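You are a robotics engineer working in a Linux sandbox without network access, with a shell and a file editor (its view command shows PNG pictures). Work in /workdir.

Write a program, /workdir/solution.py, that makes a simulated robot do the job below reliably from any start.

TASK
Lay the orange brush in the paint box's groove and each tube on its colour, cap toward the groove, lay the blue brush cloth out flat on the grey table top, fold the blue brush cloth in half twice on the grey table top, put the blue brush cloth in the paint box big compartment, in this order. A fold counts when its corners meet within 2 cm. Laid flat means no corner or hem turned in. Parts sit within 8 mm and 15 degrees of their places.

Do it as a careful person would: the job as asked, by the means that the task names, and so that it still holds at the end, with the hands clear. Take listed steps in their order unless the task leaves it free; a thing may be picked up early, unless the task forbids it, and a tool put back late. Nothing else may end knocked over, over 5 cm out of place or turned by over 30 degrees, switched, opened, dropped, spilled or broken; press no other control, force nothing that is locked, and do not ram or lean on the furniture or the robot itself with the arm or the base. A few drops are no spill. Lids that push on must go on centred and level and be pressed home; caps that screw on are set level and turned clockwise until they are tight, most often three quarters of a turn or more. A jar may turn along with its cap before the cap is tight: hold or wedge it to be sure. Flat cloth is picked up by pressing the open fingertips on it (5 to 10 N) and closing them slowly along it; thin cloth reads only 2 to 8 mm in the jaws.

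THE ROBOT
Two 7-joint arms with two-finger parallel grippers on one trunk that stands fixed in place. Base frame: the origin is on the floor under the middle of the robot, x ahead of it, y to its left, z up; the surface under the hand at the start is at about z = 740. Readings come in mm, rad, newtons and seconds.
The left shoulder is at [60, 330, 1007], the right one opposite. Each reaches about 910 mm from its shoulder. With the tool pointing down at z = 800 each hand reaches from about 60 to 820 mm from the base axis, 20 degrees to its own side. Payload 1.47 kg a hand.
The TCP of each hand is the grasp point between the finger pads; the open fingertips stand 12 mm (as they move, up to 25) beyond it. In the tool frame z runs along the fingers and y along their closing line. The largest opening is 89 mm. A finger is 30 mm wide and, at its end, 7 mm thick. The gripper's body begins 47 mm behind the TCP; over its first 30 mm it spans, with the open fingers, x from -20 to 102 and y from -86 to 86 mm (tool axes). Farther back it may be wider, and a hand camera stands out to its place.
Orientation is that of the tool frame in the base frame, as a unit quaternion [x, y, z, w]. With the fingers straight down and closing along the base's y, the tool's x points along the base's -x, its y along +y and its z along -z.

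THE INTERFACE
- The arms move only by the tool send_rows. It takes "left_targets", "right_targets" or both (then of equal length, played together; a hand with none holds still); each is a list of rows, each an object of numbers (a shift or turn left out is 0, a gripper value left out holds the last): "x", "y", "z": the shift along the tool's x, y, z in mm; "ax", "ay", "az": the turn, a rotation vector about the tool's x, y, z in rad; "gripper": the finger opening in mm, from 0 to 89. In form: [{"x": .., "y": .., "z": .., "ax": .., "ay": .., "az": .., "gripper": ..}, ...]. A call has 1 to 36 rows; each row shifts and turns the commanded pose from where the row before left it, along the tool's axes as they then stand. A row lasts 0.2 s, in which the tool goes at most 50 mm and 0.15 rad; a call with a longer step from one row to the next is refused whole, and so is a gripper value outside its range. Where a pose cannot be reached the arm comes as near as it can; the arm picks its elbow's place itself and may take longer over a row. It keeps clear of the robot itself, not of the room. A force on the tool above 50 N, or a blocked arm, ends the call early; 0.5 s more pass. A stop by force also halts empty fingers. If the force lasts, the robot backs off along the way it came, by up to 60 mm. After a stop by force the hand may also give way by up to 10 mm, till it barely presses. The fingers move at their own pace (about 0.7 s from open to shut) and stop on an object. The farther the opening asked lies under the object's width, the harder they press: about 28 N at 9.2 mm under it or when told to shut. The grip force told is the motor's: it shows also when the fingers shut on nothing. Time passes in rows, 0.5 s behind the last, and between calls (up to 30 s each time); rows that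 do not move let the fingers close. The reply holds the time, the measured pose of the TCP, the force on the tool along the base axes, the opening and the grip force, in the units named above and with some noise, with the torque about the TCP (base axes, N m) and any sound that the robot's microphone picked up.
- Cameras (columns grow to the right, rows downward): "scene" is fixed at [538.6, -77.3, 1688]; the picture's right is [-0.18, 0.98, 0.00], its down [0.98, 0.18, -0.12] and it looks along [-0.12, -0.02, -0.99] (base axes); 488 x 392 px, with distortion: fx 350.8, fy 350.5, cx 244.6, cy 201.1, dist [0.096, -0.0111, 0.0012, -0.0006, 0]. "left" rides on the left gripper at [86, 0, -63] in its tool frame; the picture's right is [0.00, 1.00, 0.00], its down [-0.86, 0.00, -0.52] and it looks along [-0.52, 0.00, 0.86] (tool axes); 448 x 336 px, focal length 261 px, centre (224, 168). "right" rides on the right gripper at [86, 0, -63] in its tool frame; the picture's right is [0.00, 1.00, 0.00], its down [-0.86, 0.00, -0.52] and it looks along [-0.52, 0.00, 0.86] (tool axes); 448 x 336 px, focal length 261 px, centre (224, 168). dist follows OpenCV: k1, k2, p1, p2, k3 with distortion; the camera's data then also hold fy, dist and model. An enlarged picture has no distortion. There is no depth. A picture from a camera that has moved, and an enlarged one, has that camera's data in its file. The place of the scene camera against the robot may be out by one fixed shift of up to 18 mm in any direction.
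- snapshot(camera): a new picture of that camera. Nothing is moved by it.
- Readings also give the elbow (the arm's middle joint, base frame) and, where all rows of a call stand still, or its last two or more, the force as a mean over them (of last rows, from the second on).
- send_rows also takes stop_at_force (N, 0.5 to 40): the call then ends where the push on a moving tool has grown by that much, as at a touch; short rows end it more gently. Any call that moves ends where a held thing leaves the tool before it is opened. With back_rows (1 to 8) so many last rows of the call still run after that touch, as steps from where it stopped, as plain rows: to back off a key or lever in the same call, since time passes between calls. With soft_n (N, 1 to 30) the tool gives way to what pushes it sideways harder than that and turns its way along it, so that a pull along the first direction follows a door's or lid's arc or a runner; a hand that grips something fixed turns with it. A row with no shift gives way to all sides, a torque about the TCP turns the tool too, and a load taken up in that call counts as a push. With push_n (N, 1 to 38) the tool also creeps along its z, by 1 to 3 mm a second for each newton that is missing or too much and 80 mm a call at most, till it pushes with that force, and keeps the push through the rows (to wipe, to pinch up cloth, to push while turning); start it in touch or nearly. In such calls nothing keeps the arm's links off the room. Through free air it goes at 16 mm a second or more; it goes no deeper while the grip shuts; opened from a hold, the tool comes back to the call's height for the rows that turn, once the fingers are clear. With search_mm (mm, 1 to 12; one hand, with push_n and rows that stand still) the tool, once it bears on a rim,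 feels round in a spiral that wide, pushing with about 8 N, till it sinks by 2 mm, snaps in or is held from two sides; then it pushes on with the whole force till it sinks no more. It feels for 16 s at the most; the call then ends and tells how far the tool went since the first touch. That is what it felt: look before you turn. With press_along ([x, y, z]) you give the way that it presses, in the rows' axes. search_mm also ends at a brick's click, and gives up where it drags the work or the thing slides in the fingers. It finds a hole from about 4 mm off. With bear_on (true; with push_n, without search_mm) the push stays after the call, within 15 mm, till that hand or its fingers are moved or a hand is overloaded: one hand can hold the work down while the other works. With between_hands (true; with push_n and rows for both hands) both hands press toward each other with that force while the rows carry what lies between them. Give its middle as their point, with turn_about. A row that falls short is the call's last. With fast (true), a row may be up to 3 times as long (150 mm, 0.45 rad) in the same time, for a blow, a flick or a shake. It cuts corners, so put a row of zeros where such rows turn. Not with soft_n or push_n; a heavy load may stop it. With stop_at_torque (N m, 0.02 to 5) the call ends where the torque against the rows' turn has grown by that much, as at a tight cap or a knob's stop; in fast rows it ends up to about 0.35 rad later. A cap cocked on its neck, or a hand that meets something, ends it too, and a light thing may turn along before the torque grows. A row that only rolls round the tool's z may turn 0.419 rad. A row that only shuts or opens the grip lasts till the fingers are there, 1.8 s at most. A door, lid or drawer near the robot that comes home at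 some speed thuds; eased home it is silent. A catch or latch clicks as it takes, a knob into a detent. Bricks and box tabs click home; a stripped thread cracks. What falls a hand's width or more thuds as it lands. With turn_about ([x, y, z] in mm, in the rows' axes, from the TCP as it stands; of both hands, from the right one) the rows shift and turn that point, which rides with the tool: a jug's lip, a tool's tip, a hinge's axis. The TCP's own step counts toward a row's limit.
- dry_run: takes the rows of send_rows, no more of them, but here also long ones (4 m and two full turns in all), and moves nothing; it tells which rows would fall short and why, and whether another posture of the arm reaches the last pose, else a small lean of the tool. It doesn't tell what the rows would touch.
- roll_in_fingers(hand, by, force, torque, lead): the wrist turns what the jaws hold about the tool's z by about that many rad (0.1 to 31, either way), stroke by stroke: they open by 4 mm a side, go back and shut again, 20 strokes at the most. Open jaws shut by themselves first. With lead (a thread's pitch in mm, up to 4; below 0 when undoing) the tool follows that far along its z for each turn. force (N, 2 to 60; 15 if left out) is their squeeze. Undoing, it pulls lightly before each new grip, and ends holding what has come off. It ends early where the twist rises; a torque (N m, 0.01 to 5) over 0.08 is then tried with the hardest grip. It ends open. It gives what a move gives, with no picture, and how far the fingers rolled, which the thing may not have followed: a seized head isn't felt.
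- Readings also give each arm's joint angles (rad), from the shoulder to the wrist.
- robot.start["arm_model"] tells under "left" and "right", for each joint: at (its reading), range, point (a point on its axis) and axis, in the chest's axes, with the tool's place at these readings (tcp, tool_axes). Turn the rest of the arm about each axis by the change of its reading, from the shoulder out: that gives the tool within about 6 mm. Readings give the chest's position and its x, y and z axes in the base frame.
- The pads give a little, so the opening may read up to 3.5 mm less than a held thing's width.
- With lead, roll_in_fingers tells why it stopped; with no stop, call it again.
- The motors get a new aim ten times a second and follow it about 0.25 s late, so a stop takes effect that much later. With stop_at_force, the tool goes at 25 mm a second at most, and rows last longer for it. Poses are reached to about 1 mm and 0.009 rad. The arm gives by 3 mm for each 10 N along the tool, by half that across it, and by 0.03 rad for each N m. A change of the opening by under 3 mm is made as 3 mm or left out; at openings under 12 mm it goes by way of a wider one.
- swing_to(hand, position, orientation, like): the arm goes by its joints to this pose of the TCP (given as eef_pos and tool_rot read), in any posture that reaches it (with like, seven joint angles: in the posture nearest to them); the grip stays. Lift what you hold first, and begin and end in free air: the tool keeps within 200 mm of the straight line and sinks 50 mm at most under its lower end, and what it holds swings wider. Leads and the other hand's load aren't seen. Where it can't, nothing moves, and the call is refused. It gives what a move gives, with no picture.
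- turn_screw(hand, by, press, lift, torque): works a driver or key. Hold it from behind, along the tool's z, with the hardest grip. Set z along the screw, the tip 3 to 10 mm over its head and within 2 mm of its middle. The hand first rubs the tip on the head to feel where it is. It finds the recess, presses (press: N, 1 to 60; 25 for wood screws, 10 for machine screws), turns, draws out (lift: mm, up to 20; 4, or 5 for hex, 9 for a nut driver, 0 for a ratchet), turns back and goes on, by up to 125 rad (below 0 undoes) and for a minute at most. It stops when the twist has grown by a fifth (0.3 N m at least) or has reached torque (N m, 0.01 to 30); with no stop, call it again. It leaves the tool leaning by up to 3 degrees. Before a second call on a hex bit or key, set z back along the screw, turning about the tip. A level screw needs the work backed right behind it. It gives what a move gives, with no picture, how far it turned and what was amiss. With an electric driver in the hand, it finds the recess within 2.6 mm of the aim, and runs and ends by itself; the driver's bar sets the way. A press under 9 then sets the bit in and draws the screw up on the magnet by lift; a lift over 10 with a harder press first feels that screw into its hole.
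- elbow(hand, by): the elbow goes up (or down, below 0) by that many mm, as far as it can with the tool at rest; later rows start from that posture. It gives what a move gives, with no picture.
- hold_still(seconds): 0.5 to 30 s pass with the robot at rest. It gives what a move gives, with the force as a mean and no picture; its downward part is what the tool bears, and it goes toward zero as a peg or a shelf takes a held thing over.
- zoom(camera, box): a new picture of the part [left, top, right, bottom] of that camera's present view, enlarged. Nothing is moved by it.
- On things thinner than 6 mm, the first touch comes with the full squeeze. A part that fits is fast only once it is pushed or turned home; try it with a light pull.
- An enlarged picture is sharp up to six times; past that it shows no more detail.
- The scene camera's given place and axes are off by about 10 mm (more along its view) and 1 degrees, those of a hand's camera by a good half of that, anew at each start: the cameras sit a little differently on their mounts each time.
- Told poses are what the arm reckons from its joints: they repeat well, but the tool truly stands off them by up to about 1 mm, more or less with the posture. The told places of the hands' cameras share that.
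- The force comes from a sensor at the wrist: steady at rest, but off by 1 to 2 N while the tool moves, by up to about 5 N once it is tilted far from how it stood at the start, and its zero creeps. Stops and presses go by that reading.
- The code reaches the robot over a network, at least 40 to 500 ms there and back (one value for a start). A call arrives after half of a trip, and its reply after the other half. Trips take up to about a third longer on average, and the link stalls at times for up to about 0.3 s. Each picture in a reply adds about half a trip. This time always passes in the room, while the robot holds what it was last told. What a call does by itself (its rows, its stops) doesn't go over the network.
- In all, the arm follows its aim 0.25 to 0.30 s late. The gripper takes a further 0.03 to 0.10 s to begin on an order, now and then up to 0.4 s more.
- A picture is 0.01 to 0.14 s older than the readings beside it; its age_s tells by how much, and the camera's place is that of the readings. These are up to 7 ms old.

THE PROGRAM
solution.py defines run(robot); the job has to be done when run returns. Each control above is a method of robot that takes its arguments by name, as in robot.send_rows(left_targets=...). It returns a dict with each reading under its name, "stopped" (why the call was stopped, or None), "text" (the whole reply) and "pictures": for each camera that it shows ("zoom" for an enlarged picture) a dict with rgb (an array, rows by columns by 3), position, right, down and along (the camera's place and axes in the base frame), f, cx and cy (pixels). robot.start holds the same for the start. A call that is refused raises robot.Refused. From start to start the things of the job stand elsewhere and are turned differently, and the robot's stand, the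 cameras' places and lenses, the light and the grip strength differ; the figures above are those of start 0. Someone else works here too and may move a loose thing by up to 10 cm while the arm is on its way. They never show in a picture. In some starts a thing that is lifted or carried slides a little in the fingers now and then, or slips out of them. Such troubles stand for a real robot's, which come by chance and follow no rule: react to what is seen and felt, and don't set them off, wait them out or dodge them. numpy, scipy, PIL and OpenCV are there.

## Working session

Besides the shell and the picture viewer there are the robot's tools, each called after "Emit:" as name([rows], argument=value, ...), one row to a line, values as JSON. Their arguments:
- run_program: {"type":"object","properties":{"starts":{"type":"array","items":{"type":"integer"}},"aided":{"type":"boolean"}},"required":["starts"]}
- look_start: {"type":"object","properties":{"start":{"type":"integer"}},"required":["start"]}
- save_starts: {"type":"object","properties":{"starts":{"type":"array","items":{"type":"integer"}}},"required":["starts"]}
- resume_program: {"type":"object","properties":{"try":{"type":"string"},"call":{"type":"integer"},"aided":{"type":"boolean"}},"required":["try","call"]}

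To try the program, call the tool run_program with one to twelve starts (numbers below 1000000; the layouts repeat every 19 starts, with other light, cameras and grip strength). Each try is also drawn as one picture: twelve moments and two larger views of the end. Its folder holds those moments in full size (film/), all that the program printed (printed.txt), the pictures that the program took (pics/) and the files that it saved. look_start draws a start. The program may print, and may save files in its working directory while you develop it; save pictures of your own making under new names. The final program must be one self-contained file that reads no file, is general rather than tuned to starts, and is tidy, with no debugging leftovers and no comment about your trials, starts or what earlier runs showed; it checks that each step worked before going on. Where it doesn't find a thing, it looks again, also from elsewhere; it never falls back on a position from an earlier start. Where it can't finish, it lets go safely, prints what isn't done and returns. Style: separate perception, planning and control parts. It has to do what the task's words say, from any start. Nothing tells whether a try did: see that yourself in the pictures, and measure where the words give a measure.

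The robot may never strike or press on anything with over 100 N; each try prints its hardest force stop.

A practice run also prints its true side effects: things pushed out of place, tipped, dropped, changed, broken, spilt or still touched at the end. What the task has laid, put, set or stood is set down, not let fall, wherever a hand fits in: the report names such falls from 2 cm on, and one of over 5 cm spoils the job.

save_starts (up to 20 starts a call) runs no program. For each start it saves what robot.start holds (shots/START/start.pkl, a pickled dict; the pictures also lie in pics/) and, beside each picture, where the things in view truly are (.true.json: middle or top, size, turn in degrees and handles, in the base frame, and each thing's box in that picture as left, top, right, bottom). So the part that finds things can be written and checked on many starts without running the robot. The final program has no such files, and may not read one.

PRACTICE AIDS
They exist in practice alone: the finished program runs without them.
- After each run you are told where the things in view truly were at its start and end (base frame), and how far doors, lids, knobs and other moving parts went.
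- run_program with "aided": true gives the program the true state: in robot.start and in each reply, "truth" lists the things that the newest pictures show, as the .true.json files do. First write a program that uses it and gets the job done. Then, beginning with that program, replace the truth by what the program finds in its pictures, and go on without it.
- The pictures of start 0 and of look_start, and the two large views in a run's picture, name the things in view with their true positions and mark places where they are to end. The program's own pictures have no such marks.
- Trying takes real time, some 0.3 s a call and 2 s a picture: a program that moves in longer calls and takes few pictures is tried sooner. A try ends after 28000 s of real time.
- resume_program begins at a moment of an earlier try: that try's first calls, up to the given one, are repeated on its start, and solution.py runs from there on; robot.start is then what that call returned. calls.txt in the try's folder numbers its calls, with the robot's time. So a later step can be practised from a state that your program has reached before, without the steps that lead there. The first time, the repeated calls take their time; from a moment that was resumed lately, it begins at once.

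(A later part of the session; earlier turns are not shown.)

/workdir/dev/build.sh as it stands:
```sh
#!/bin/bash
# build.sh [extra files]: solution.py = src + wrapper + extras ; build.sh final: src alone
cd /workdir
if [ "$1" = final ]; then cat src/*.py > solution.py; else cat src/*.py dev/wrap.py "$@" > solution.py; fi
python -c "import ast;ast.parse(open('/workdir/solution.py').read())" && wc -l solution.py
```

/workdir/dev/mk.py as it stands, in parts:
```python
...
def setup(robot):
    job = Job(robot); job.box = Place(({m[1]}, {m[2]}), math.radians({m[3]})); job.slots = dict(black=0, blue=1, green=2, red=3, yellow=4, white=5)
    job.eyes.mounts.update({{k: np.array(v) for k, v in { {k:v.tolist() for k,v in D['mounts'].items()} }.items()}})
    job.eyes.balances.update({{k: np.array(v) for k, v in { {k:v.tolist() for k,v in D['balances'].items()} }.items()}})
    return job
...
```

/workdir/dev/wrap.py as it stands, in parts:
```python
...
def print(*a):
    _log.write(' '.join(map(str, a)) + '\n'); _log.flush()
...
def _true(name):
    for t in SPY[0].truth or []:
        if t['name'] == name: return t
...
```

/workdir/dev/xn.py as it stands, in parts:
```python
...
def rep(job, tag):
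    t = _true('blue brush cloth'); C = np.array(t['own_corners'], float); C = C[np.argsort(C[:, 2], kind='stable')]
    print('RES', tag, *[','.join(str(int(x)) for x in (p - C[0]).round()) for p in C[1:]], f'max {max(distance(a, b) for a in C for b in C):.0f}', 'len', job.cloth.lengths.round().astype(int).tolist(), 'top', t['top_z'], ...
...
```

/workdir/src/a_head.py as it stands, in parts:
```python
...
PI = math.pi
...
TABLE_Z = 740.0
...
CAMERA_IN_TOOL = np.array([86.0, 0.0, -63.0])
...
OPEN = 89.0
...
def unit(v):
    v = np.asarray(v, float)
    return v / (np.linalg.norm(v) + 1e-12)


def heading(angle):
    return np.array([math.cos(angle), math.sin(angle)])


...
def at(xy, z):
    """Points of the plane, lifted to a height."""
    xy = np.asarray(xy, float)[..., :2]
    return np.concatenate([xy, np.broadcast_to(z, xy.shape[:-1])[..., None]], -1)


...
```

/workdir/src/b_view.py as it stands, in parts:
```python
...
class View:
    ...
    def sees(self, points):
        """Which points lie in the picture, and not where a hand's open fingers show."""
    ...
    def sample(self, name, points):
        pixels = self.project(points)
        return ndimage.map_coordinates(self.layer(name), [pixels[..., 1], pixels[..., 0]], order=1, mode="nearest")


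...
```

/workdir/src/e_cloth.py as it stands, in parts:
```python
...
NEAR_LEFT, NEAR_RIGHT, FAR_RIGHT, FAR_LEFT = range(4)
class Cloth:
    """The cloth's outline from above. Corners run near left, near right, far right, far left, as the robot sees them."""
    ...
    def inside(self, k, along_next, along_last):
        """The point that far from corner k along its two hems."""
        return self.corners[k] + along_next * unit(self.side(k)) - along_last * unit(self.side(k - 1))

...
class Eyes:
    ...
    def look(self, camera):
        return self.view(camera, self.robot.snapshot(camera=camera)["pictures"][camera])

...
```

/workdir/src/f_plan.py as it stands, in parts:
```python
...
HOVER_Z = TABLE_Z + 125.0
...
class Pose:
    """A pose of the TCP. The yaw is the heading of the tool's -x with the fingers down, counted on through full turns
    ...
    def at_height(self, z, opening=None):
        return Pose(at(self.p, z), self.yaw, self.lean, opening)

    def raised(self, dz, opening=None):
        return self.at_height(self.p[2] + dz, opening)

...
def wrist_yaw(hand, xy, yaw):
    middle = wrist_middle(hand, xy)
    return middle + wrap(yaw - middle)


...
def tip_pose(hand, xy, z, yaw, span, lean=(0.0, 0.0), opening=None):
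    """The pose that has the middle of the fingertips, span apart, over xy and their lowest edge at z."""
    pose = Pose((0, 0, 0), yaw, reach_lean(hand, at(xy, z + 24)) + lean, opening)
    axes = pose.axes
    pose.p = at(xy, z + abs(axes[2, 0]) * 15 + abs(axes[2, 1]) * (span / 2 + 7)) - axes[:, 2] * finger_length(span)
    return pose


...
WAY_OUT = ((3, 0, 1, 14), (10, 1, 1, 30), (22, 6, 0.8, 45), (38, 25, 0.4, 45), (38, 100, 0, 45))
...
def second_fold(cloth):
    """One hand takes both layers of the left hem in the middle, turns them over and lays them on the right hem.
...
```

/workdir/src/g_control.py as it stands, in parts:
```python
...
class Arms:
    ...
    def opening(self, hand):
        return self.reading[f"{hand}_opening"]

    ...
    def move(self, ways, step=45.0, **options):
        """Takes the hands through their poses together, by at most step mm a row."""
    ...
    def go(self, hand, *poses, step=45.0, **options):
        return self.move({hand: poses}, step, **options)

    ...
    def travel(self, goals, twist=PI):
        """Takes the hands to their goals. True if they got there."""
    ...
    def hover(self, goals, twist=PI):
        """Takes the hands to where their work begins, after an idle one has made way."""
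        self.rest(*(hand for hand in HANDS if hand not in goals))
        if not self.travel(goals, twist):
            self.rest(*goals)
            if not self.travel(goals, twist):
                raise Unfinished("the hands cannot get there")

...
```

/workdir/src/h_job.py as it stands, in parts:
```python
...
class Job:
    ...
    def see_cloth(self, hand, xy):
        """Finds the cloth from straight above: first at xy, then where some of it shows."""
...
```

View /workdir/v/b.png

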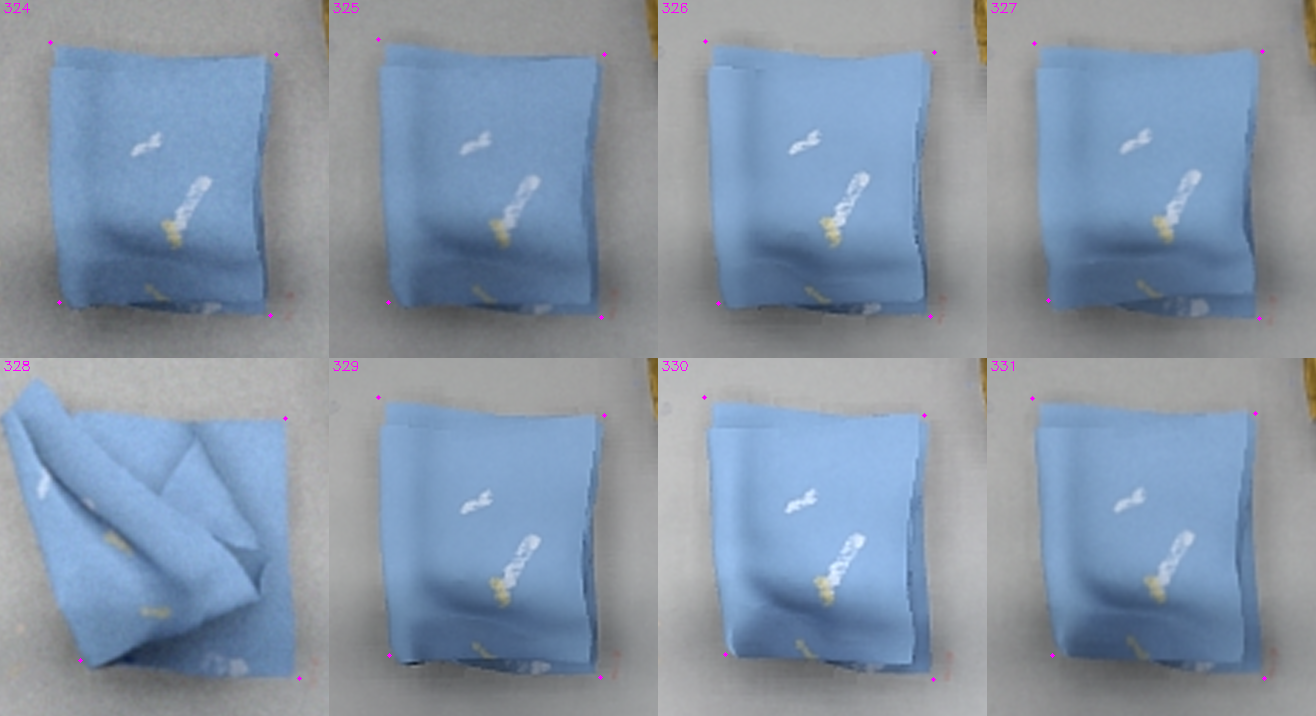

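View /workdir/v/a.png

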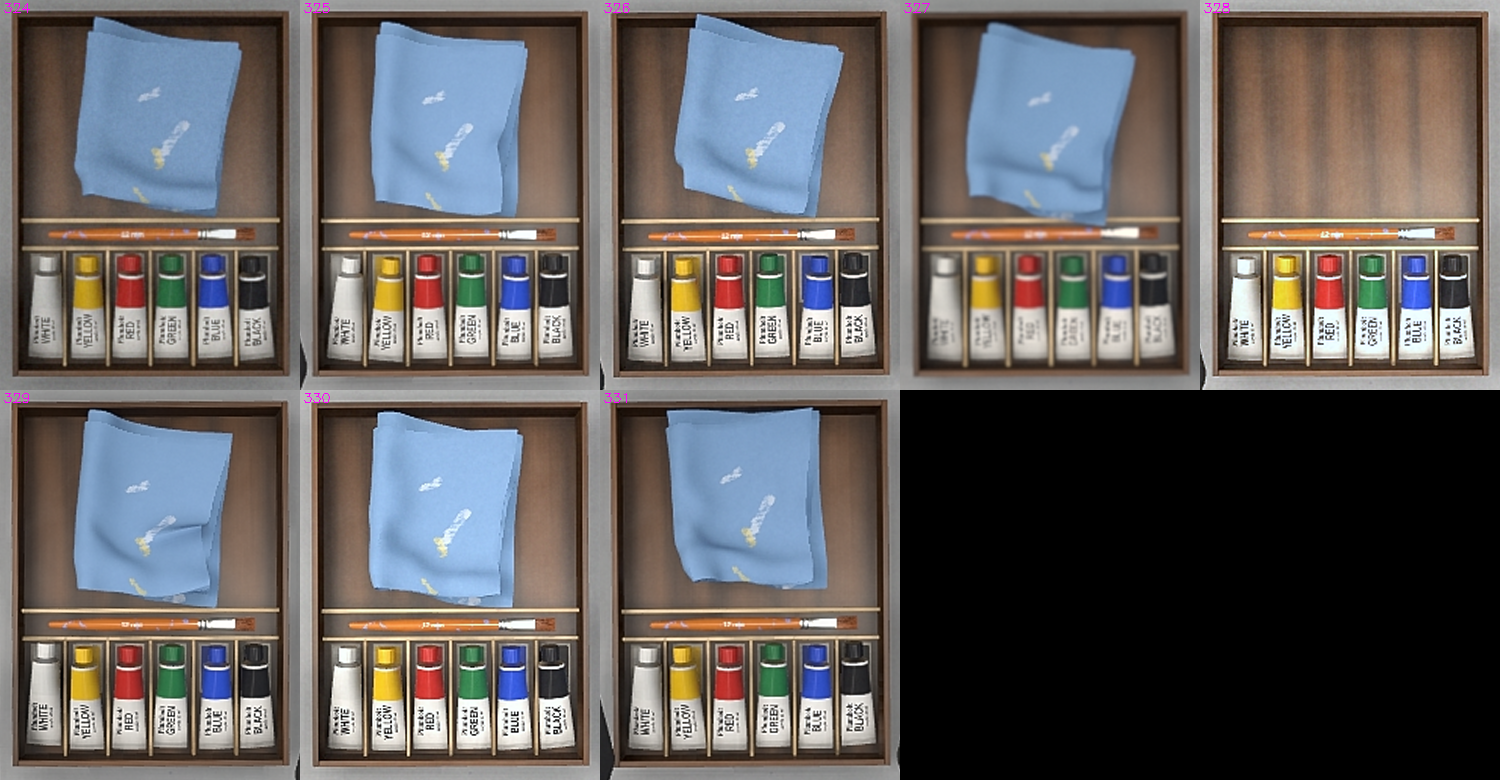

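```bash
cd /workdir && python dev/cv.py 048 'right_see_cloth-fold*' 0 4 115 175 0.9; sed -n '/^\[13[4-9]\]/,$p' runs/048_start328/log.txt | cut -c1-230 | head -50
```

```text
[134] t=319.7 move/travel/hover l [460.1, -21.2, 865.0] F=[-0.3, 0.1, -0.3] o=88.8 j=[0.7 0.3 0.1] r [462.4, -275.7, 864.5] F=[-0.1, 0.2, 0.0] o=88.8 j=[-1.4 -0.5  1.4]
[135] t=321.3 move/go/rise r [462.8, -275.8, 999.1] F=[-0.1, -0.3, -0.3] o=88.8 j=[-1.2 -0.6  1.1]
[136] SWING swing_to right ['travel', 'hover', 'reach_cloth', 'handle_cloth'] [-0.044, -0.239, 0.162, 2.192, 0.042, 1.187, 1.669] None
[137] t=324.9 move/go/unwind r [461.9, -275.8, 866.0] F=[-0.2, 0.2, -0.2] o=88.8 j=[-0.  -0.1  0.2]
[138] PIC left reach_cloth-handle_cloth-fold
[139] PIC right reach_cloth-handle_cloth-fold
[140] t=326.7 move/pinch/handle_cloth l [460.2, -20.8, 800.4] F=[-0.5, 0.3, -0.8] o=48.4 j=[0.7 0.4 0. ] r [461.6, -276.1, 800.9] F=[0.2, -0.1, -0.3] o=47.6 j=[-0.   0.1  0.2]
[141] t=328.0 move/pinch/handle_cloth l [460.7, -21.2, 769.9] F=[-0.4, -0.1, -0.5] o=48.4 j=[0.7 0.5 0. ] r [461.7, -276.6, 769.9] F=[0.0, 0.1, -0.1] o=47.6 j=[-0.   0.2  0.2]
[142] t=329.8 grip/pinch/handle_cloth l [461.1, -21.3, 764.2] F=[-2.4, 1.7, 8.3] o=48.8 j=[0.7 0.5 0. ] r [462.1, -276.5, 764.8] F=[-1.0, -0.4, 7.2] o=48.0 j=[-0.   0.2  0.2]
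[143] t=338.7 pinch/handle_cloth/fold l [461.9, -22.7, 766.3] F=[0.7, -0.3, 6.7] o=5.6 j=[0.7 0.5 0. ] r [462.4, -275.7, 766.3] F=[-1.7, 0.6, 6.4] o=2.3 j=[-0.   0.2  0.2]
[144] t=340.4 move/pinch/handle_cloth l [460.2, -20.9, 776.4] F=[-0.2, 0.0, -0.6] o=2.3 j=[0.7 0.5 0. ] r [460.7, -276.5, 777.8] F=[0.1, 0.1, -0.5] o=2.3 j=[-0.   0.2  0.2]
PINCH left 0 2.3
PINCH right 0 2.3
[145] t=346.3 move/handle/handle_cloth l [673.7, -19.0, 945.4] F=[-0.1, 0.6, -0.7] o=2.3 j=[ 0.5  0.9 -0. ] r [677.9, -274.6, 944.1] F=[0.1, 0.1, -0.5] o=2.3 j=[0.  0.5 0.1]
[146] t=353.0 move/handle/handle_cloth l [400.1, -21.4, 773.9] F=[0.6, 0.0, -0.6] o=2.3 j=[ 1.2  0.3 -0.4] r [401.9, -276.2, 774.8] F=[-0.1, -0.1, -0.4] o=2.3 j=[ 1.6  0.2 -1.6]
[147] t=360.4 move/handle/handle_cloth l [406.6, -15.2, 864.3] F=[-0.5, -0.2, -0.4] o=0.0 j=[ 0.9  0.2 -0.1] r [408.2, -282.7, 863.9] F=[0.1, -0.1, -0.3] o=0.0 j=[ 2.3  0.4 -2.2]
[148] t=364.5 move/travel/rest l [329.3, 560.1, 1000.9] F=[-0.3, -0.1, -0.4] o=88.8 j=[ 0.4 -0.7 -0.9]
[149] t=368.8 move/travel/look_down r [453.2, -147.9, 1160.9] F=[0.0, 0.0, -0.3] o=88.8 j=[ 2.6  0.7 -2.4]
[150] t=370.1 move/travel/look_down r [450.5, -149.0, 1161.8] F=[0.1, -0.2, -0.3] o=88.8 j=[ 2.7  0.8 -2.4]
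[151] t=371.8 move/go/rise r [449.9, -148.5, 1162.1] F=[-0.2, 0.3, -0.3] o=88.8 j=[ 2.5  0.2 -2.2]
[152] SWING swing_to right ['travel', 'look_down', 'see_cloth', 'fold'] [0.529, -0.508, 0.026, 2.149, -0.302, 1.049, 0.648] None
[153] t=376.1 move/go/unwind r [449.3, -148.5, 1161.7] F=[-0.2, -0.2, -0.4] o=88.8 j=[ 0.5 -0.5  0. ]
[154] PIC right see_cloth-fold
CLOTH [[388, -6], [390, -306], [573, -300], [565, 6]] len [300.1 182.9 306.  177.5] gaps [3.2 4.6 2.2 0.9] area 0.489 True
[155] t=379.3 move/travel/hover r [476.0, -20.5, 864.7] F=[-0.1, 0.4, -0.1] o=88.8 j=[0.6 0.3 0.1]
[156] PIC right reach_cloth-handle_cloth-fold
[157] t=380.9 move/pinch/handle_cloth r [476.3, -21.0, 798.4] F=[-0.1, -0.1, -0.4] o=62.8 j=[0.6 0.4 0.1]
[158] t=382.2 move/pinch/handle_cloth r [476.7, -20.9, 767.8] F=[0.1, 0.1, -0.3] o=62.8 j=[0.6 0.5 0.1]
[159] t=383.9 grip/pinch/handle_cloth r [476.7, -20.3, 761.1] F=[-2.7, -1.6, 9.3] o=64.0 j=[0.6 0.5 0.1]
[160] t=386.6 pinch/handle_cloth/fold r [478.8, -44.3, 766.4] F=[-0.2, 2.9, 9.6] o=12.7 j=[0.6 0.4 0.1]
[161] t=387.7 move/pinch/handle_cloth r [476.7, -49.6, 775.0] F=[-0.1, 0.0, -0.4] o=13.3 j=[0.6 0.4 0.1]
PINCH right 0 13.3
[162] t=393.5 move/handle/handle_cloth r [483.2, -270.4, 776.2] F=[0.1, -0.1, -0.1] o=12.3 j=[-0.2  0.4 -0. ]
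[163] t=397.4 move/handle/handle_cloth r [484.5, -300.8, 862.0] F=[0.0, -0.1, -0.3] o=53.2 j=[ 0.2  0.  -0.1]
[164] t=399.9 move/travel/look_down r [440.1, -221.0, 1161.6] F=[-0.2, -0.1, -0.4] o=88.8 j=[ 0.2 -0.7  0.1]
[165] PIC right see_cloth-fold
CLOTH [[404, -151], [391, -304], [573, -295], [593, -89]] len [154.  181.9 206.3 198.1] gaps [ 1.   6.   2.3 15.4] area 0.293 True
Stopped: the fold has not come out true. Not done: folding it in half again; putting the cloth in the big compartment; making sure that the brush and the tubes are still in their places.
[166] t=403.1 move/travel/rest r [331.1, -559.6, 999.6] F=[0.2, -0.1, -0.1] o=88.8 j=[ 0.1 -0.5 -0.7]
END t 403.1
```

View /workdir/v/a.png

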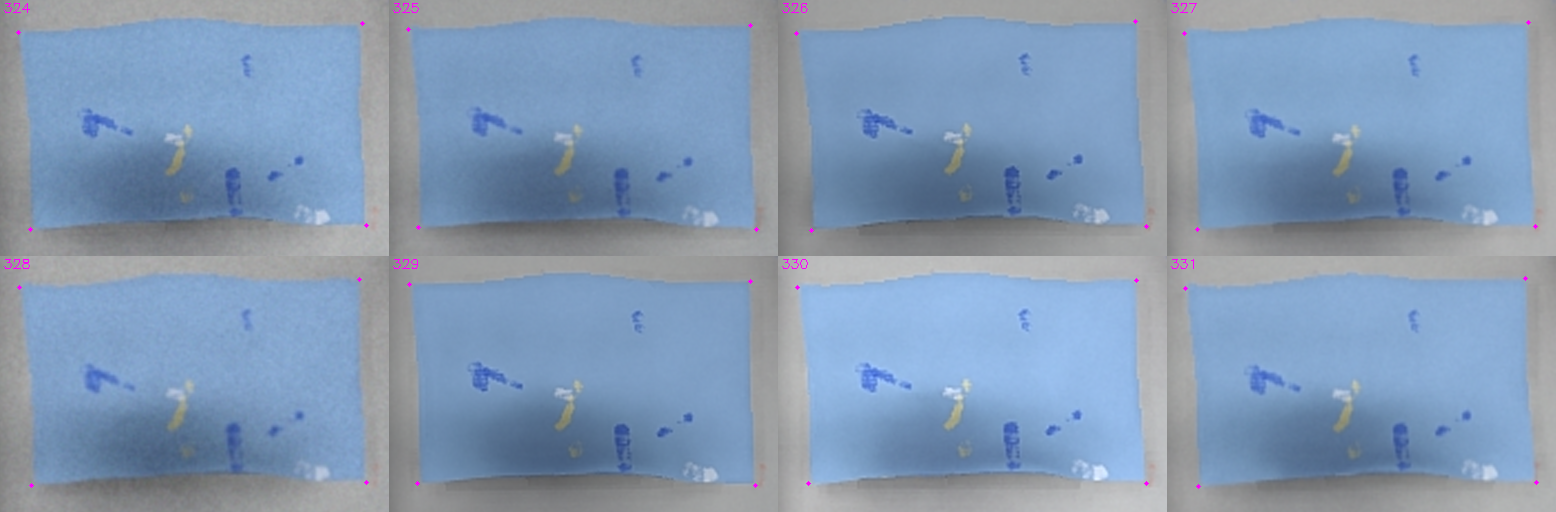

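```bash
cd /workdir && cat dev/mk.py dev/pe.py; for r in runs/04[348]_start*; do grep -B4 'PINCH right' $r/log.txt | grep -E 'pinch/' | tail -8 | sed -n '2,4p' | awk -v r=$r '{printf "%s ", (NR==1? r:""); for(i=4;i<=NF;i++) if ($i !~ /^j=/ && i<12) printf "%s ", $i; } END{print ""}' | cut -c5-200; done
```

```text
# mk.py rundir  (variant code on stdin): builds solution.py that resumes with that run's calibration
import sys,glob,pickle,re,subprocess,numpy as np
d=sys.argv[1]; D=pickle.load(open(sorted(glob.glob(f'runs/{d}/p*.pkl'))[-1],'rb'))
lay=[l for l in open(f'runs/{d}/log.txt') if l.startswith(('LAYOUT','CAL'))][-1]
m=re.match(r'[A-Z]+ \[ *([\d.]+) +([\d.]+) *\] (\S+)',lay)
code=f'''
def setup(robot):
    job = Job(robot); job.box = Place(({m[1]}, {m[2]}), math.radians({m[3]})); job.slots = dict(black=0, blue=1, green=2, red=3, yellow=4, white=5)
    job.eyes.mounts.update({{k: np.array(v) for k, v in { {k:v.tolist() for k,v in D['mounts'].items()} }.items()}})
    job.eyes.balances.update({{k: np.array(v) for k, v in { {k:v.tolist() for k,v in D['balances'].items()} }.items()}})
    return job
'''
open('dev/xcur.py','w').write(code+''.join(open(f).read() for f in sys.argv[2:])+sys.stdin.read())
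subprocess.run(['dev/build.sh','dev/xcur.py'],stdout=subprocess.DEVNULL)
import sys,glob,cv2,numpy as np
ims=[]
for r in sys.argv[2:]:
  for f in sorted(glob.glob(f'runs/{r}_*/peek_*.png')):
    im=cv2.imread(f); cv2.putText(im,f.split('peek_')[1][:-4],(5,18),0,0.6,(255,0,255),2); ims.append(im[:270])
c=int(sys.argv[1])
while len(ims)%c: ims.append(ims[0]*0)
cv2.imwrite('v/a.png',np.vstack([np.hstack(ims[i:i+c]) for i in range(0,len(ims),c)]))
/043_start304 r [480.1, -121.3, 760.9] F=[-3.4, -1.6, 10.4] o=63.6  r [481.7, -146.2, 766.1] F=[-0.9, 2.5, 8.8] o=6.8  r [480.3, -149.8, 776.5] F=[-0.4, -0.3, 0.1] o=6.0 
/043_start305 l [461.8, -25.4, 766.4] F=[0.2, 0.1, 7.4] o=2.9  l [459.8, -24.3, 776.7] F=[-0.1, -1.3, -0.2] o=2.9  r [475.2, -17.9, 768.3] F=[0.2, 0.4, 0.5] o=62.4 
/043_start306 l [466.8, -28.8, 766.7] F=[-0.8, 0.4, 6.7] o=2.4  l [465.4, -27.4, 777.2] F=[0.1, -0.3, -0.5] o=2.4  r [478.4, -25.5, 769.0] F=[0.2, 0.6, 0.3] o=62.7 
/043_start307 l [462.1, 30.5, 766.5] F=[-0.4, 0.3, 6.4] o=2.3  l [460.7, 31.8, 777.3] F=[-0.6, 0.0, -0.5] o=2.3  r [474.3, 29.6, 768.1] F=[-0.3, -0.1, -0.6] o=62.7 
/043_start308 l [462.9, -25.5, 766.5] F=[0.1, 0.0, 5.9] o=4.8  l [461.9, -23.7, 776.8] F=[0.4, 0.1, 0.5] o=2.4  r [475.8, -23.4, 767.8] F=[0.0, 0.0, -0.1] o=62.7 
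/043_start309 l [467.4, -27.0, 766.7] F=[0.6, -0.5, 6.4] o=5.3  l [465.6, -25.5, 777.5] F=[0.4, -0.6, 0.5] o=2.8  r [481.0, -23.5, 767.9] F=[0.0, 0.1, 0.3] o=62.7 
/043_start310 l [463.7, -28.7, 766.1] F=[0.2, -0.9, 6.1] o=2.8  l [461.9, -27.4, 776.7] F=[-0.7, 0.1, 0.1] o=2.8  r [477.3, -28.7, 769.3] F=[-0.2, 0.4, 0.1] o=62.8 
/043_start311 l [465.8, -28.2, 766.6] F=[0.9, -0.3, 6.8] o=4.5  l [464.2, -26.5, 776.0] F=[0.3, -0.1, -0.3] o=2.4  r [478.8, -24.4, 767.7] F=[0.1, -0.5, 0.3] o=62.7 
/043_start312 l [464.5, 21.5, 766.5] F=[0.1, -0.2, 6.6] o=2.4  l [463.2, 22.5, 776.8] F=[0.6, -0.7, -0.2] o=2.4  r [473.4, 29.1, 767.7] F=[-0.6, 0.3, 0.5] o=62.9 
/043_start313 l [465.0, -22.0, 766.9] F=[-0.1, -1.0, 5.6] o=2.4  l [463.1, -20.5, 777.0] F=[0.4, -1.0, -0.1] o=2.4  r [477.4, -21.1, 768.0] F=[0.1, 0.1, 0.5] o=62.8 
/044_start314 l [462.0, -26.5, 766.1] F=[0.7, -0.5, 6.2] o=3.2  l [459.6, -25.2, 775.7] F=[-0.3, 0.0, -0.4] o=2.4  r [474.4, -20.1, 769.0] F=[-0.4, -0.3, 0.5] o=62.8 
/044_start315 l [464.6, -26.5, 766.4] F=[-0.9, 0.4, 7.3] o=2.4  l [462.7, -24.4, 776.4] F=[-0.4, -0.2, 0.1] o=2.4  r [474.0, -19.0, 768.2] F=[-0.4, 0.3, 0.5] o=62.9 
/044_start316 l [467.0, -29.9, 765.6] F=[0.1, 0.3, 6.2] o=2.3  l [465.0, -28.6, 776.1] F=[-0.1, -0.1, 0.0] o=2.3  r [474.2, -25.3, 767.8] F=[-0.1, -0.2, 0.4] o=62.8 
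/044_start317 l [464.0, -23.3, 766.4] F=[0.1, 0.6, 7.1] o=2.4  l [462.7, -21.5, 776.3] F=[0.4, 0.1, 0.1] o=2.4  r [474.7, -18.1, 768.8] F=[0.3, -0.1, -0.4] o=62.4 
/044_start318 l [467.3, -23.3, 766.7] F=[-0.8, 0.2, 6.5] o=2.2  l [466.4, -21.8, 777.1] F=[0.5, -0.2, 0.6] o=2.2  r [479.5, -21.4, 768.0] F=[0.1, -0.5, 0.0] o=62.9 
/044_start319 l [465.2, -24.8, 766.7] F=[-0.9, 0.2, 7.3] o=2.3  l [464.0, -23.3, 776.8] F=[-0.4, -0.1, -0.2] o=2.3  r [477.3, -20.0, 768.0] F=[0.1, 0.3, 0.2] o=62.7 
/044_start320 l [465.2, 23.9, 766.1] F=[-2.1, -0.2, 9.2] o=2.5  l [465.2, 25.1, 776.4] F=[-0.4, -1.3, -0.1] o=2.5  r [478.5, 26.9, 768.5] F=[0.0, 0.1, -0.2] o=62.9 
/044_start321 l [463.8, -27.6, 766.0] F=[1.2, -0.3, 6.6] o=3.6  l [461.3, -26.1, 775.3] F=[0.1, 0.0, 0.0] o=2.4  r [475.9, -23.1, 768.2] F=[0.1, -0.1, -0.1] o=62.8 
/044_start322 r [478.5, -76.4, 761.0] F=[-4.2, -0.5, 10.2] o=64.1  r [480.0, -101.7, 766.4] F=[-0.4, 2.1, 9.6] o=6.7  r [478.3, -105.6, 775.4] F=[-0.5, 0.1, 0.0] o=5.9 
/044_start323 r [478.1, -119.2, 761.0] F=[-3.8, -0.1, 11.7] o=64.0  r [479.8, -145.0, 766.3] F=[-0.3, 3.3, 9.8] o=6.4  r [477.0, -147.7, 777.0] F=[-0.2, 0.4, 1.3] o=6.1 
/048_start324 l [463.2, -24.5, 766.6] F=[0.3, -1.3, 6.4] o=6.0  l [462.3, -22.4, 775.9] F=[0.5, -0.1, -0.6] o=2.3  r [475.3, -19.2, 767.7] F=[0.4, -0.5, 0.1] o=62.8 
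/048_start325 l [465.8, -26.4, 766.0] F=[-0.5, 1.0, 8.5] o=2.4  l [463.7, -25.2, 776.4] F=[-0.3, 0.2, 0.6] o=2.4  r [480.9, -21.9, 768.9] F=[0.2, 0.2, 0.3] o=62.8 
/048_start326 l [461.9, 23.5, 766.5] F=[0.1, 0.6, 6.9] o=2.5  l [460.1, 24.9, 777.1] F=[0.1, 0.2, -0.3] o=2.5  r [477.0, 26.4, 769.3] F=[0.4, 0.2, -0.1] o=62.6 
/048_start327 l [464.7, -26.2, 766.4] F=[1.5, -0.3, 6.6] o=2.4  l [462.0, -23.8, 776.0] F=[0.6, -0.3, -0.3] o=2.4  r [475.8, -22.9, 768.1] F=[0.4, -0.8, 0.3] o=62.7 
/048_start328 l [461.9, -22.7, 766.3] F=[0.7, -0.3, 6.7] o=5.6  l [460.2, -20.9, 776.4] F=[-0.2, 0.0, -0.6] o=2.3  r [476.7, -20.9, 767.8] F=[0.1, 0.1, -0.3] o=62.8 
/048_start329 l [463.6, -25.6, 766.3] F=[-0.2, 0.8, 7.5] o=2.8  l [461.7, -24.2, 777.0] F=[0.1, -0.1, -0.4] o=2.8  r [478.5, -22.0, 767.7] F=[0.5, 0.5, 0.3] o=62.9 
/048_start330 l [462.9, -23.9, 766.3] F=[0.2, 0.3, 7.3] o=2.4  l [460.9, -21.7, 776.2] F=[0.3, 0.4, 0.1] o=2.4  r [475.8, -21.5, 767.3] F=[0.1, 0.5, 0.0] o=62.3 
/048_start331 l [465.0, 24.0, 767.6] F=[-0.4, 0.3, 8.3] o=4.3  l [463.2, 25.4, 777.6] F=[0.0, -0.2, -0.1] o=2.4  r [478.9, 28.3, 769.5] F=[0.1, -0.3, 0.8] o=62.9 
```

```bash
cd /workdir && sed -n '150,160p' runs/048_start328/calls.txt | cut -c1-150; python dev/mk.py 048_start328 dev/xn.py <<'EOF'
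def shot(job, tag, h='right'):
    v = job.eyes.look(h); cv2.imwrite(f'peek_{tag}.png', v.pic['rgb'][..., ::-1]); t = _true('blue brush cloth')
    print('RES', tag, job.arms.opening('right'), t and t['own_corners'])
def side(job, xy, tag, yaw, lean=0.9, dist=200):
    hand = 'left'
    pose = Pose((0, 0, 0), wrist_yaw(hand, xy, yaw), heading(yaw) * lean, OPEN)
    along = pose.axes @ np.array([-0.52, 0, 0.86]); up = pose.axes @ np.array([0.86, 0, 0.52])
    pose.p = at(xy, TABLE_Z + 15) - dist * unit(along + 0.25 * up) - pose.axes @ CAMERA_IN_TOOL
    job.arms.travel({hand: pose}); shot(job, tag, hand)
def experiment(robot):
    job = setup(robot); A = job.arms
    shot(job, '0')
    A.move({'right': [A.aims['right'].raised(15)]}, 8); shot(job, '1')
    A.move({'right': [A.aims['right'].raised(25)]}, 8); shot(job, '2')
    side(job, A.aims['right'].p[:2], '3', -PI / 2, 0.5, 260)
EOF
```

```text
150 370.1 s send_rows
151 371.8 s send_rows
152 375.2 s swing_to
153 376.1 s send_rows
154 376.4 s snapshot
155 379.3 s send_rows
156 379.5 s snapshot
157 380.9 s send_rows
158 382.2 s send_rows
159 383.9 s send_rows
160 386.6 s send_rows
```

Emit:
resume_program(try="048_start328", call=160, aided=true)

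```text
start 328: the program ran to its end; ended at 394 s after 7 calls; force stops 0; side effects: brush cloth is still touched; picture: runs/049_start328/film.png
truly, at the start (base frame, mm): white small tube middle [548.0, 246.0, 754.0], turned -90.0 degrees; yellow small tube middle [444.0, 114.0, 754.0], turned 90.0 degrees; red small tube middle [548.0, 114.0, 754.0], turned 90.0 degrees; green small tube middle [444.0, 246.0, 754.0], turned -90.0 degrees; blue small tube middle [496.0, 114.0, 754.0], turned 90.0 degrees; black small tube middle [496.0, 246.0, 754.0], turned -90.0 degrees; orange brush middle [589.0, 180.0, 752.0], turned -90.0 degrees; blue brush cloth middle [746.0, 185.0, 745.0], its own corners [[542.0, 306.0, 762.0], [589.0, 16.0, 757.0], [943.0, 65.0, 741.0], [894.0, 364.0, 741.0]], 100% lying open; grey table top top [572.0, -270.0, 740.0], turned 90.0 degrees; paint box big compartment top [512.0, 180.0, 746.0], turned -90.0 degrees; canvas key middle [493.0, 419.0, 759.0], turned -180.0 degrees; canvas key middle [441.0, 419.0, 759.0], turned -180.0 degrees; canvas key middle [389.0, 419.0, 759.0], turned -180.0 degrees; paint box middle [438.0, 180.0, 753.0], turned -90.0 degrees; key rest middle [415.0, 455.0, 748.0], turned -90.0 degrees; canvas key middle [337.0, 419.0, 759.0], turned -180.0 degrees
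truly, at the end (base frame, mm): red small tube middle [324.0, 202.0, 754.0], turned 0.0 degrees; green small tube middle [324.0, 159.0, 754.0], turned 0.0 degrees; blue small tube middle [323.0, 115.0, 754.0], turned 1.0 degrees; black small tube middle [324.0, 76.0, 754.0], turned 4.0 degrees; orange brush middle [398.0, 179.0, 752.0], turned -90.0 degrees; blue brush cloth middle [486.0, -149.0, 748.0], its own corners [[571.0, 8.0, 741.0], [572.0, -294.0, 741.0], [574.0, -294.0, 743.0], [527.0, -6.0, 751.0]], 51% lying open; grey table top top [572.0, -270.0, 740.0], turned 90.0 degrees; paint box big compartment top [512.0, 180.0, 746.0], turned -90.0 degrees; paint box middle [438.0, 181.0, 753.0], turned -90.0 degrees; yellow t-shirt middle [644.0, -430.0, 775.0], its own corners (two of the hem, then the upper outer ends) [[563.0, -426.0, 742.0], [639.0, -407.0, 741.0], [660.0, -528.0, 741.0], [583.0, -357.0, 743.0]], the middle of its top edge [735.0, -483.0, 742.0], 17% lying open; canvas key middle [493.0, 419.0, 759.0], turned -180.0 degrees; canvas key middle [441.0, 419.0, 759.0], turned -180.0 degrees; canvas key middle [389.0, 419.0, 759.0], turned -180.0 degrees; canvas key middle [337.0, 419.0, 759.0], turned -180.0 degrees
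```

```bash
cd /workdir && grep -E 'RES|CRASH' runs/049_start328/log.txt; python - <<'EOF'
import cv2,glob,numpy as np
ims=[cv2.imread(f) for f in sorted(glob.glob('runs/049_start328/peek_*.png'))]
cv2.imwrite('v/a.png',np.vstack([np.hstack(ims[:2]),np.hstack(ims[2:4])]))
EOF
```

```text
RES 0 12.7 [[560.0, 5.0, 741.0], [572.0, -294.0, 741.0], [574.0, -294.0, 743.0], [550.0, 1.0, 743.0]]
RES 1 13.3 [[555.0, 1.0, 741.0], [572.0, -294.0, 741.0], [574.0, -294.0, 743.0], [545.0, -3.0, 745.0]]
RES 2 13.3 [[571.0, 8.0, 741.0], [572.0, -294.0, 741.0], [574.0, -294.0, 743.0], [527.0, -6.0, 752.0]]
RES 3 13.3 [[571.0, 8.0, 741.0], [572.0, -294.0, 741.0], [574.0, -294.0, 743.0], [527.0, -6.0, 751.0]]
```

View /workdir/v/a.png

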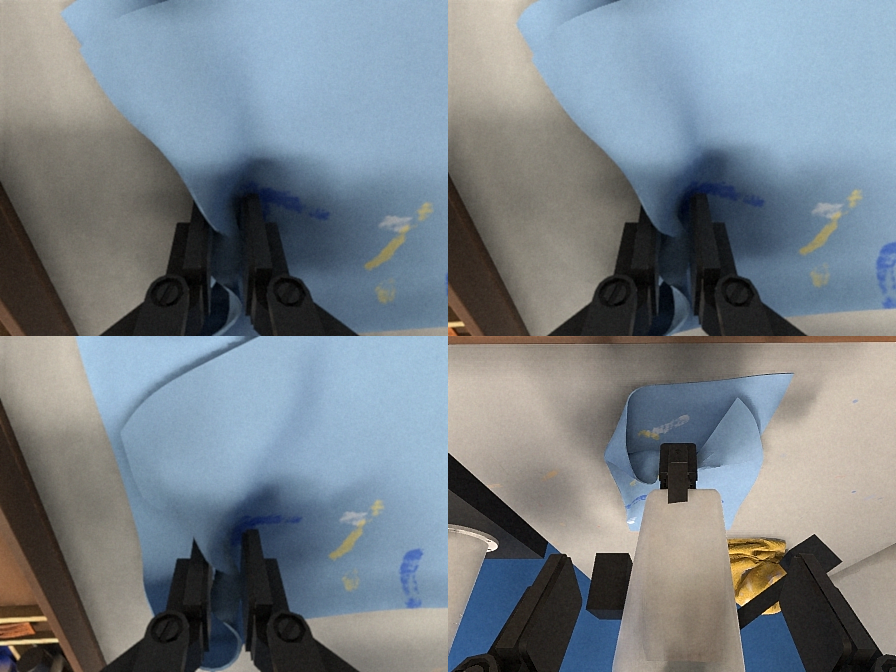

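```bash
cd /workdir && cat >> dev/xn.py <<'EOF'
def shot(job, tag, h='right'):
    v = job.eyes.look(h); cv2.imwrite(f'peek_{tag}.png', v.pic['rgb'][..., ::-1]); t = _true('blue brush cloth')
    print('RES', tag, job.arms.opening('right'), t and t['own_corners'], t and t['top_z'])
EOF
python dev/mk.py 048_start328 dev/xn.py <<'EOF'
def experiment(robot):
    job = setup(robot); A = job.arms
    cloth = Cloth.__new__(Cloth); cloth.corners = np.array([[388, -6], [390, -306], [573, -300], [565, 6]], float); cloth.centre = cloth.corners.mean(0)
    pinch = second_fold(cloth)['right'].pinch
    A.move({'right': [A.aims['right'].raised(15)]}, 8)
    A.move({'right': [A.aims['right'].raised(-8)]}, 8)
    A.move({'right': [pinch.pose(opening, up) for opening, up in ((20, 6), (35, 6), (pinch.opening, 8))]}, 12); shot(job, '0')
    A.move({'right': [pinch.pose(pinch.opening, 60)]}, 12); shot(job, '1')
    job.see_cloth('right', cloth.centre); shot(job, '2')
    w = second_fold(job.cloth)['right']
    A.hover({'right': w.pinch.pose(w.pinch.opening).at_height(HOVER_Z, OPEN)}, twist=0.9)
    A.pinch({'right': w.pinch}, 0); shot(job, '3')
    A.go('right', w.way[0], step=14); shot(job, '4')
    A.go('right', *w.way[1:], step=14); A.go('right', *w.out, step=12)
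    job.see_cloth('right', cloth.centre - (0, 70)); shot(job, '5'); rep(job, 'f2 {}')
EOF
```

```text
(no output)
```

Emit:
resume_program(try="048_start328", call=160, aided=true)

```text
start 328: the program ran to its end; ended at 422 s after 24 calls; force stops 0; side effects: none; picture: runs/050_start328/film.png
truly, at the start (base frame, mm): white small tube middle [548.0, 246.0, 754.0], turned -90.0 degrees; yellow small tube middle [444.0, 114.0, 754.0], turned 90.0 degrees; red small tube middle [548.0, 114.0, 754.0], turned 90.0 degrees; green small tube middle [444.0, 246.0, 754.0], turned -90.0 degrees; blue small tube middle [496.0, 114.0, 754.0], turned 90.0 degrees; black small tube middle [496.0, 246.0, 754.0], turned -90.0 degrees; orange brush middle [589.0, 180.0, 752.0], turned -90.0 degrees; blue brush cloth middle [746.0, 185.0, 745.0], its own corners [[542.0, 306.0, 762.0], [589.0, 16.0, 757.0], [943.0, 65.0, 741.0], [894.0, 364.0, 741.0]], 100% lying open; grey table top top [572.0, -270.0, 740.0], turned 90.0 degrees; paint box big compartment top [512.0, 180.0, 746.0], turned -90.0 degrees; canvas key middle [493.0, 419.0, 759.0], turned -180.0 degrees; canvas key middle [441.0, 419.0, 759.0], turned -180.0 degrees; canvas key middle [389.0, 419.0, 759.0], turned -180.0 degrees; paint box middle [438.0, 180.0, 753.0], turned -90.0 degrees; key rest middle [415.0, 455.0, 748.0], turned -90.0 degrees; canvas key middle [337.0, 419.0, 759.0], turned -180.0 degrees
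truly, at the end (base frame, mm): white small tube middle [323.0, 286.0, 754.0], turned -3.0 degrees; yellow small tube middle [324.0, 244.0, 754.0], turned -1.0 degrees; red small tube middle [324.0, 202.0, 754.0], turned 0.0 degrees; green small tube middle [324.0, 159.0, 754.0], turned 0.0 degrees; blue small tube middle [323.0, 115.0, 754.0], turned 1.0 degrees; black small tube middle [324.0, 76.0, 754.0], turned 4.0 degrees; orange brush middle [398.0, 179.0, 752.0], turned -90.0 degrees; blue brush cloth middle [490.0, -221.0, 746.0], its own corners [[584.0, -285.0, 746.0], [571.0, -292.0, 741.0], [573.0, -292.0, 743.0], [574.0, -293.0, 744.0]], 28% lying open; grey table top top [572.0, -270.0, 740.0], turned 90.0 degrees; paint box big compartment top [512.0, 180.0, 746.0], turned -90.0 degrees; canvas key middle [337.0, 499.0, 759.0], turned 180.0 degrees; canvas key middle [389.0, 499.0, 759.0], turned 180.0 degrees; canvas key middle [441.0, 499.0, 759.0], turned 180.0 degrees; canvas key middle [337.0, 419.0, 759.0], turned -180.0 degrees; canvas key middle [389.0, 419.0, 759.0], turned -180.0 degrees; key rest middle [415.0, 455.0, 748.0], turned -90.0 degrees
```

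```bash
cd /workdir && grep -E 'RES|CRASH' runs/050_start328/log.txt; sed -i 's/ims.append(im\[:270\])/ims.append(im)/' dev/pe.py; python dev/pe.py 3 050
```

```text
RES 0 62.4 [[564.0, 8.0, 741.0], [572.0, -294.0, 741.0], [574.0, -294.0, 743.0], [558.0, 6.0, 743.0]] 766.0
RES 1 62.4 [[564.0, 8.0, 741.0], [572.0, -294.0, 741.0], [574.0, -294.0, 743.0], [558.0, 6.0, 743.0]] 766.0
RES 2 88.8 [[564.0, 8.0, 741.0], [572.0, -294.0, 741.0], [574.0, -294.0, 743.0], [558.0, 6.0, 743.0]] 766.0
RES 3 11.6 [[554.0, 2.0, 741.0], [571.0, -292.0, 741.0], [573.0, -292.0, 743.0], [543.0, 1.0, 753.0]] 780.0
RES 4 11.6 [[542.0, -19.0, 764.0], [571.0, -292.0, 741.0], [573.0, -292.0, 743.0], [532.0, -21.0, 783.0]] 821.0
RES 5 88.8 [[584.0, -285.0, 746.0], [571.0, -292.0, 741.0], [573.0, -292.0, 743.0], [574.0, -293.0, 744.0]] 775.0
RES f2 {} 2,0,2 3,-1,3 13,7,5 max 16 len [146, 195, 153, 179] top 775.0 0.28
```

View /workdir/v/a.png

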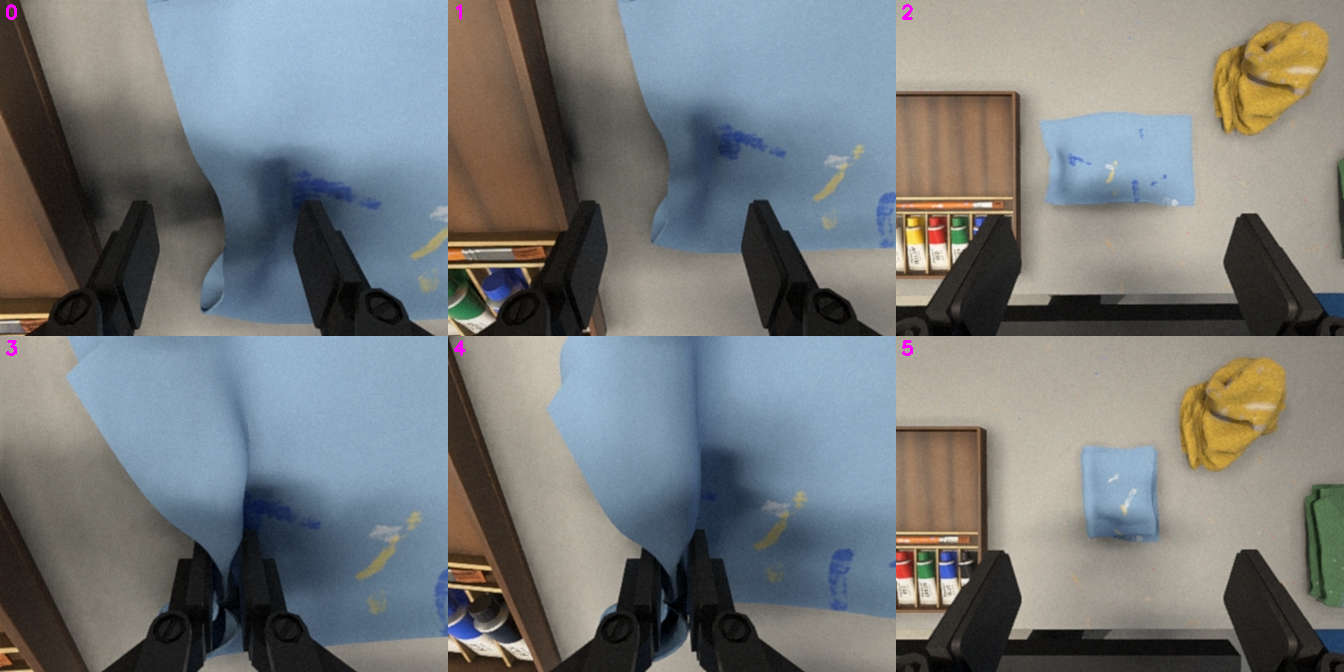

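```bash
cd /workdir && cat >> dev/xn.py <<'EOF'
def hem_share(job, cloth):
    v = job.eyes.look('right'); out = []
    for ins in (5, 10, 15):
        P = at([cloth.inside(FAR_LEFT, s, ins) for s in range(20, 165, 10)], TABLE_Z + 1)
        out.append(''.join('-' if not ok else ('#' if c > 0.5 else ('d' if g < 45 else '.')) for ok, c, g in zip(v.sees(P), v.sample('cloth', P), v.sample('G', P))))
    print('RES hem', *out)
def put_back(p, out=22, lean=0.4):
    def pose(on, up, l, opening=None):
        return tip_pose(p.hand, p.held - (out + on) * p.inward, TABLE_Z + 8 + up, p.yaw, opening or 6, lean * l * p.inward, opening)
    return [pose(-12, 16, 0.5), pose(0, 0, 1)] + [pose(*s) for s in WAY_OUT]
EOF
python dev/mk.py 048_start328 dev/xn.py <<'EOF'
def experiment(robot):
    job = setup(robot); A = job.arms
    cloth = Cloth.__new__(Cloth); cloth.corners = np.array([[388, -6], [390, -306], [573, -300], [565, 6]], float); cloth.centre = cloth.corners.mean(0)
    w = second_fold(cloth)['right']
    A.move({'right': [A.aims['right'].raised(15)]}, 8)
    A.go('right', w.way[0], step=14); shot(job, '0'); hem_share(job, cloth)
    A.go('right', *put_back(w.pinch), step=12); shot(job, '1')
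    job.see_cloth('right', cloth.centre); shot(job, '2')
    w = second_fold(job.cloth)['right']
    A.hover({'right': w.pinch.pose(w.pinch.opening).at_height(HOVER_Z, OPEN)}, twist=0.9); shot(job, '3')
    A.pinch({'right': w.pinch}, 0)
    A.go('right', w.way[0], step=14); shot(job, '4'); hem_share(job, job.cloth)
    A.go('right', *w.way[1:], step=14); A.go('right', *w.out, step=12)
    job.see_cloth('right', cloth.centre - (0, 70)); shot(job, '5'); rep(job, 'f2 {}')
EOF
```

```text
(no output)
```

Emit:
resume_program(try="048_start328", call=160, aided=true)

```text
start 328: the program ran to its end; ended at 423 s after 24 calls; force stops 0; side effects: none; picture: runs/051_start328/film.png
truly, at the start (base frame, mm): white small tube middle [548.0, 246.0, 754.0], turned -90.0 degrees; yellow small tube middle [444.0, 114.0, 754.0], turned 90.0 degrees; red small tube middle [548.0, 114.0, 754.0], turned 90.0 degrees; green small tube middle [444.0, 246.0, 754.0], turned -90.0 degrees; blue small tube middle [496.0, 114.0, 754.0], turned 90.0 degrees; black small tube middle [496.0, 246.0, 754.0], turned -90.0 degrees; orange brush middle [589.0, 180.0, 752.0], turned -90.0 degrees; blue brush cloth middle [746.0, 185.0, 745.0], its own corners [[542.0, 306.0, 762.0], [589.0, 16.0, 757.0], [943.0, 65.0, 741.0], [894.0, 364.0, 741.0]], 100% lying open; grey table top top [572.0, -270.0, 740.0], turned 90.0 degrees; paint box big compartment top [512.0, 180.0, 746.0], turned -90.0 degrees; canvas key middle [493.0, 419.0, 759.0], turned -180.0 degrees; canvas key middle [441.0, 419.0, 759.0], turned -180.0 degrees; canvas key middle [389.0, 419.0, 759.0], turned -180.0 degrees; paint box middle [438.0, 180.0, 753.0], turned -90.0 degrees; key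 rest middle [415.0, 455.0, 748.0], turned -90.0 degrees; canvas key middle [337.0, 419.0, 759.0], turned -180.0 degrees
truly, at the end (base frame, mm): white small tube middle [323.0, 286.0, 754.0], turned -3.0 degrees; yellow small tube middle [324.0, 244.0, 754.0], turned -1.0 degrees; red small tube middle [324.0, 202.0, 754.0], turned 0.0 degrees; green small tube middle [324.0, 159.0, 754.0], turned 0.0 degrees; blue small tube middle [323.0, 115.0, 754.0], turned 1.0 degrees; black small tube middle [324.0, 76.0, 754.0], turned 4.0 degrees; orange brush middle [398.0, 179.0, 752.0], turned -90.0 degrees; blue brush cloth middle [491.0, -216.0, 746.0], its own corners [[579.0, -277.0, 747.0], [571.0, -288.0, 741.0], [578.0, -276.0, 743.0], [575.0, -295.0, 742.0]], 27% lying open; grey table top top [572.0, -270.0, 740.0], turned 90.0 degrees; paint box big compartment top [512.0, 180.0, 746.0], turned -90.0 degrees; canvas key middle [337.0, 499.0, 759.0], turned 180.0 degrees; canvas key middle [389.0, 499.0, 759.0], turned 180.0 degrees; canvas key middle [441.0, 499.0, 759.0], turned 180.0 degrees; canvas key middle [337.0, 419.0, 759.0], turned -180.0 degrees; canvas key middle [389.0, 419.0, 759.0], turned -180.0 degrees; key rest middle [415.0, 455.0, 748.0], turned -90.0 degrees
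```

```bash
cd /workdir && grep -E 'RES|CRASH' runs/051_start328/log.txt; python dev/pe.py 3 051
```

```text
RES 0 12.7 [[542.0, -19.0, 761.0], [572.0, -294.0, 741.0], [574.0, -294.0, 743.0], [525.0, -22.0, 775.0]] 824.0
RES hem ....#.......... ...####........ .#######.......
RES 1 44.9 [[569.0, 12.0, 741.0], [571.0, -292.0, 741.0], [577.0, -281.0, 743.0], [555.0, 18.0, 741.0]] 759.0
RES 2 88.4 [[569.0, 12.0, 741.0], [571.0, -292.0, 741.0], [577.0, -281.0, 743.0], [555.0, 18.0, 741.0]] 759.0
RES 3 88.4 [[569.0, 12.0, 741.0], [571.0, -292.0, 741.0], [577.0, -281.0, 743.0], [555.0, 18.0, 741.0]] 759.0
RES 4 3.2 [[531.0, -10.0, 778.0], [571.0, -288.0, 741.0], [577.0, -276.0, 743.0], [529.0, -3.0, 779.0]] 811.0
RES hem ...#......-.... ..####......... ..#####........
RES 5 88.4 [[579.0, -277.0, 747.0], [571.0, -288.0, 741.0], [578.0, -276.0, 743.0], [575.0, -295.0, 742.0]] 769.0
RES f2 {} 4,-7,1 7,12,2 8,11,6 max 19 len [151, 187, 161, 183] top 769.0 0.27
```

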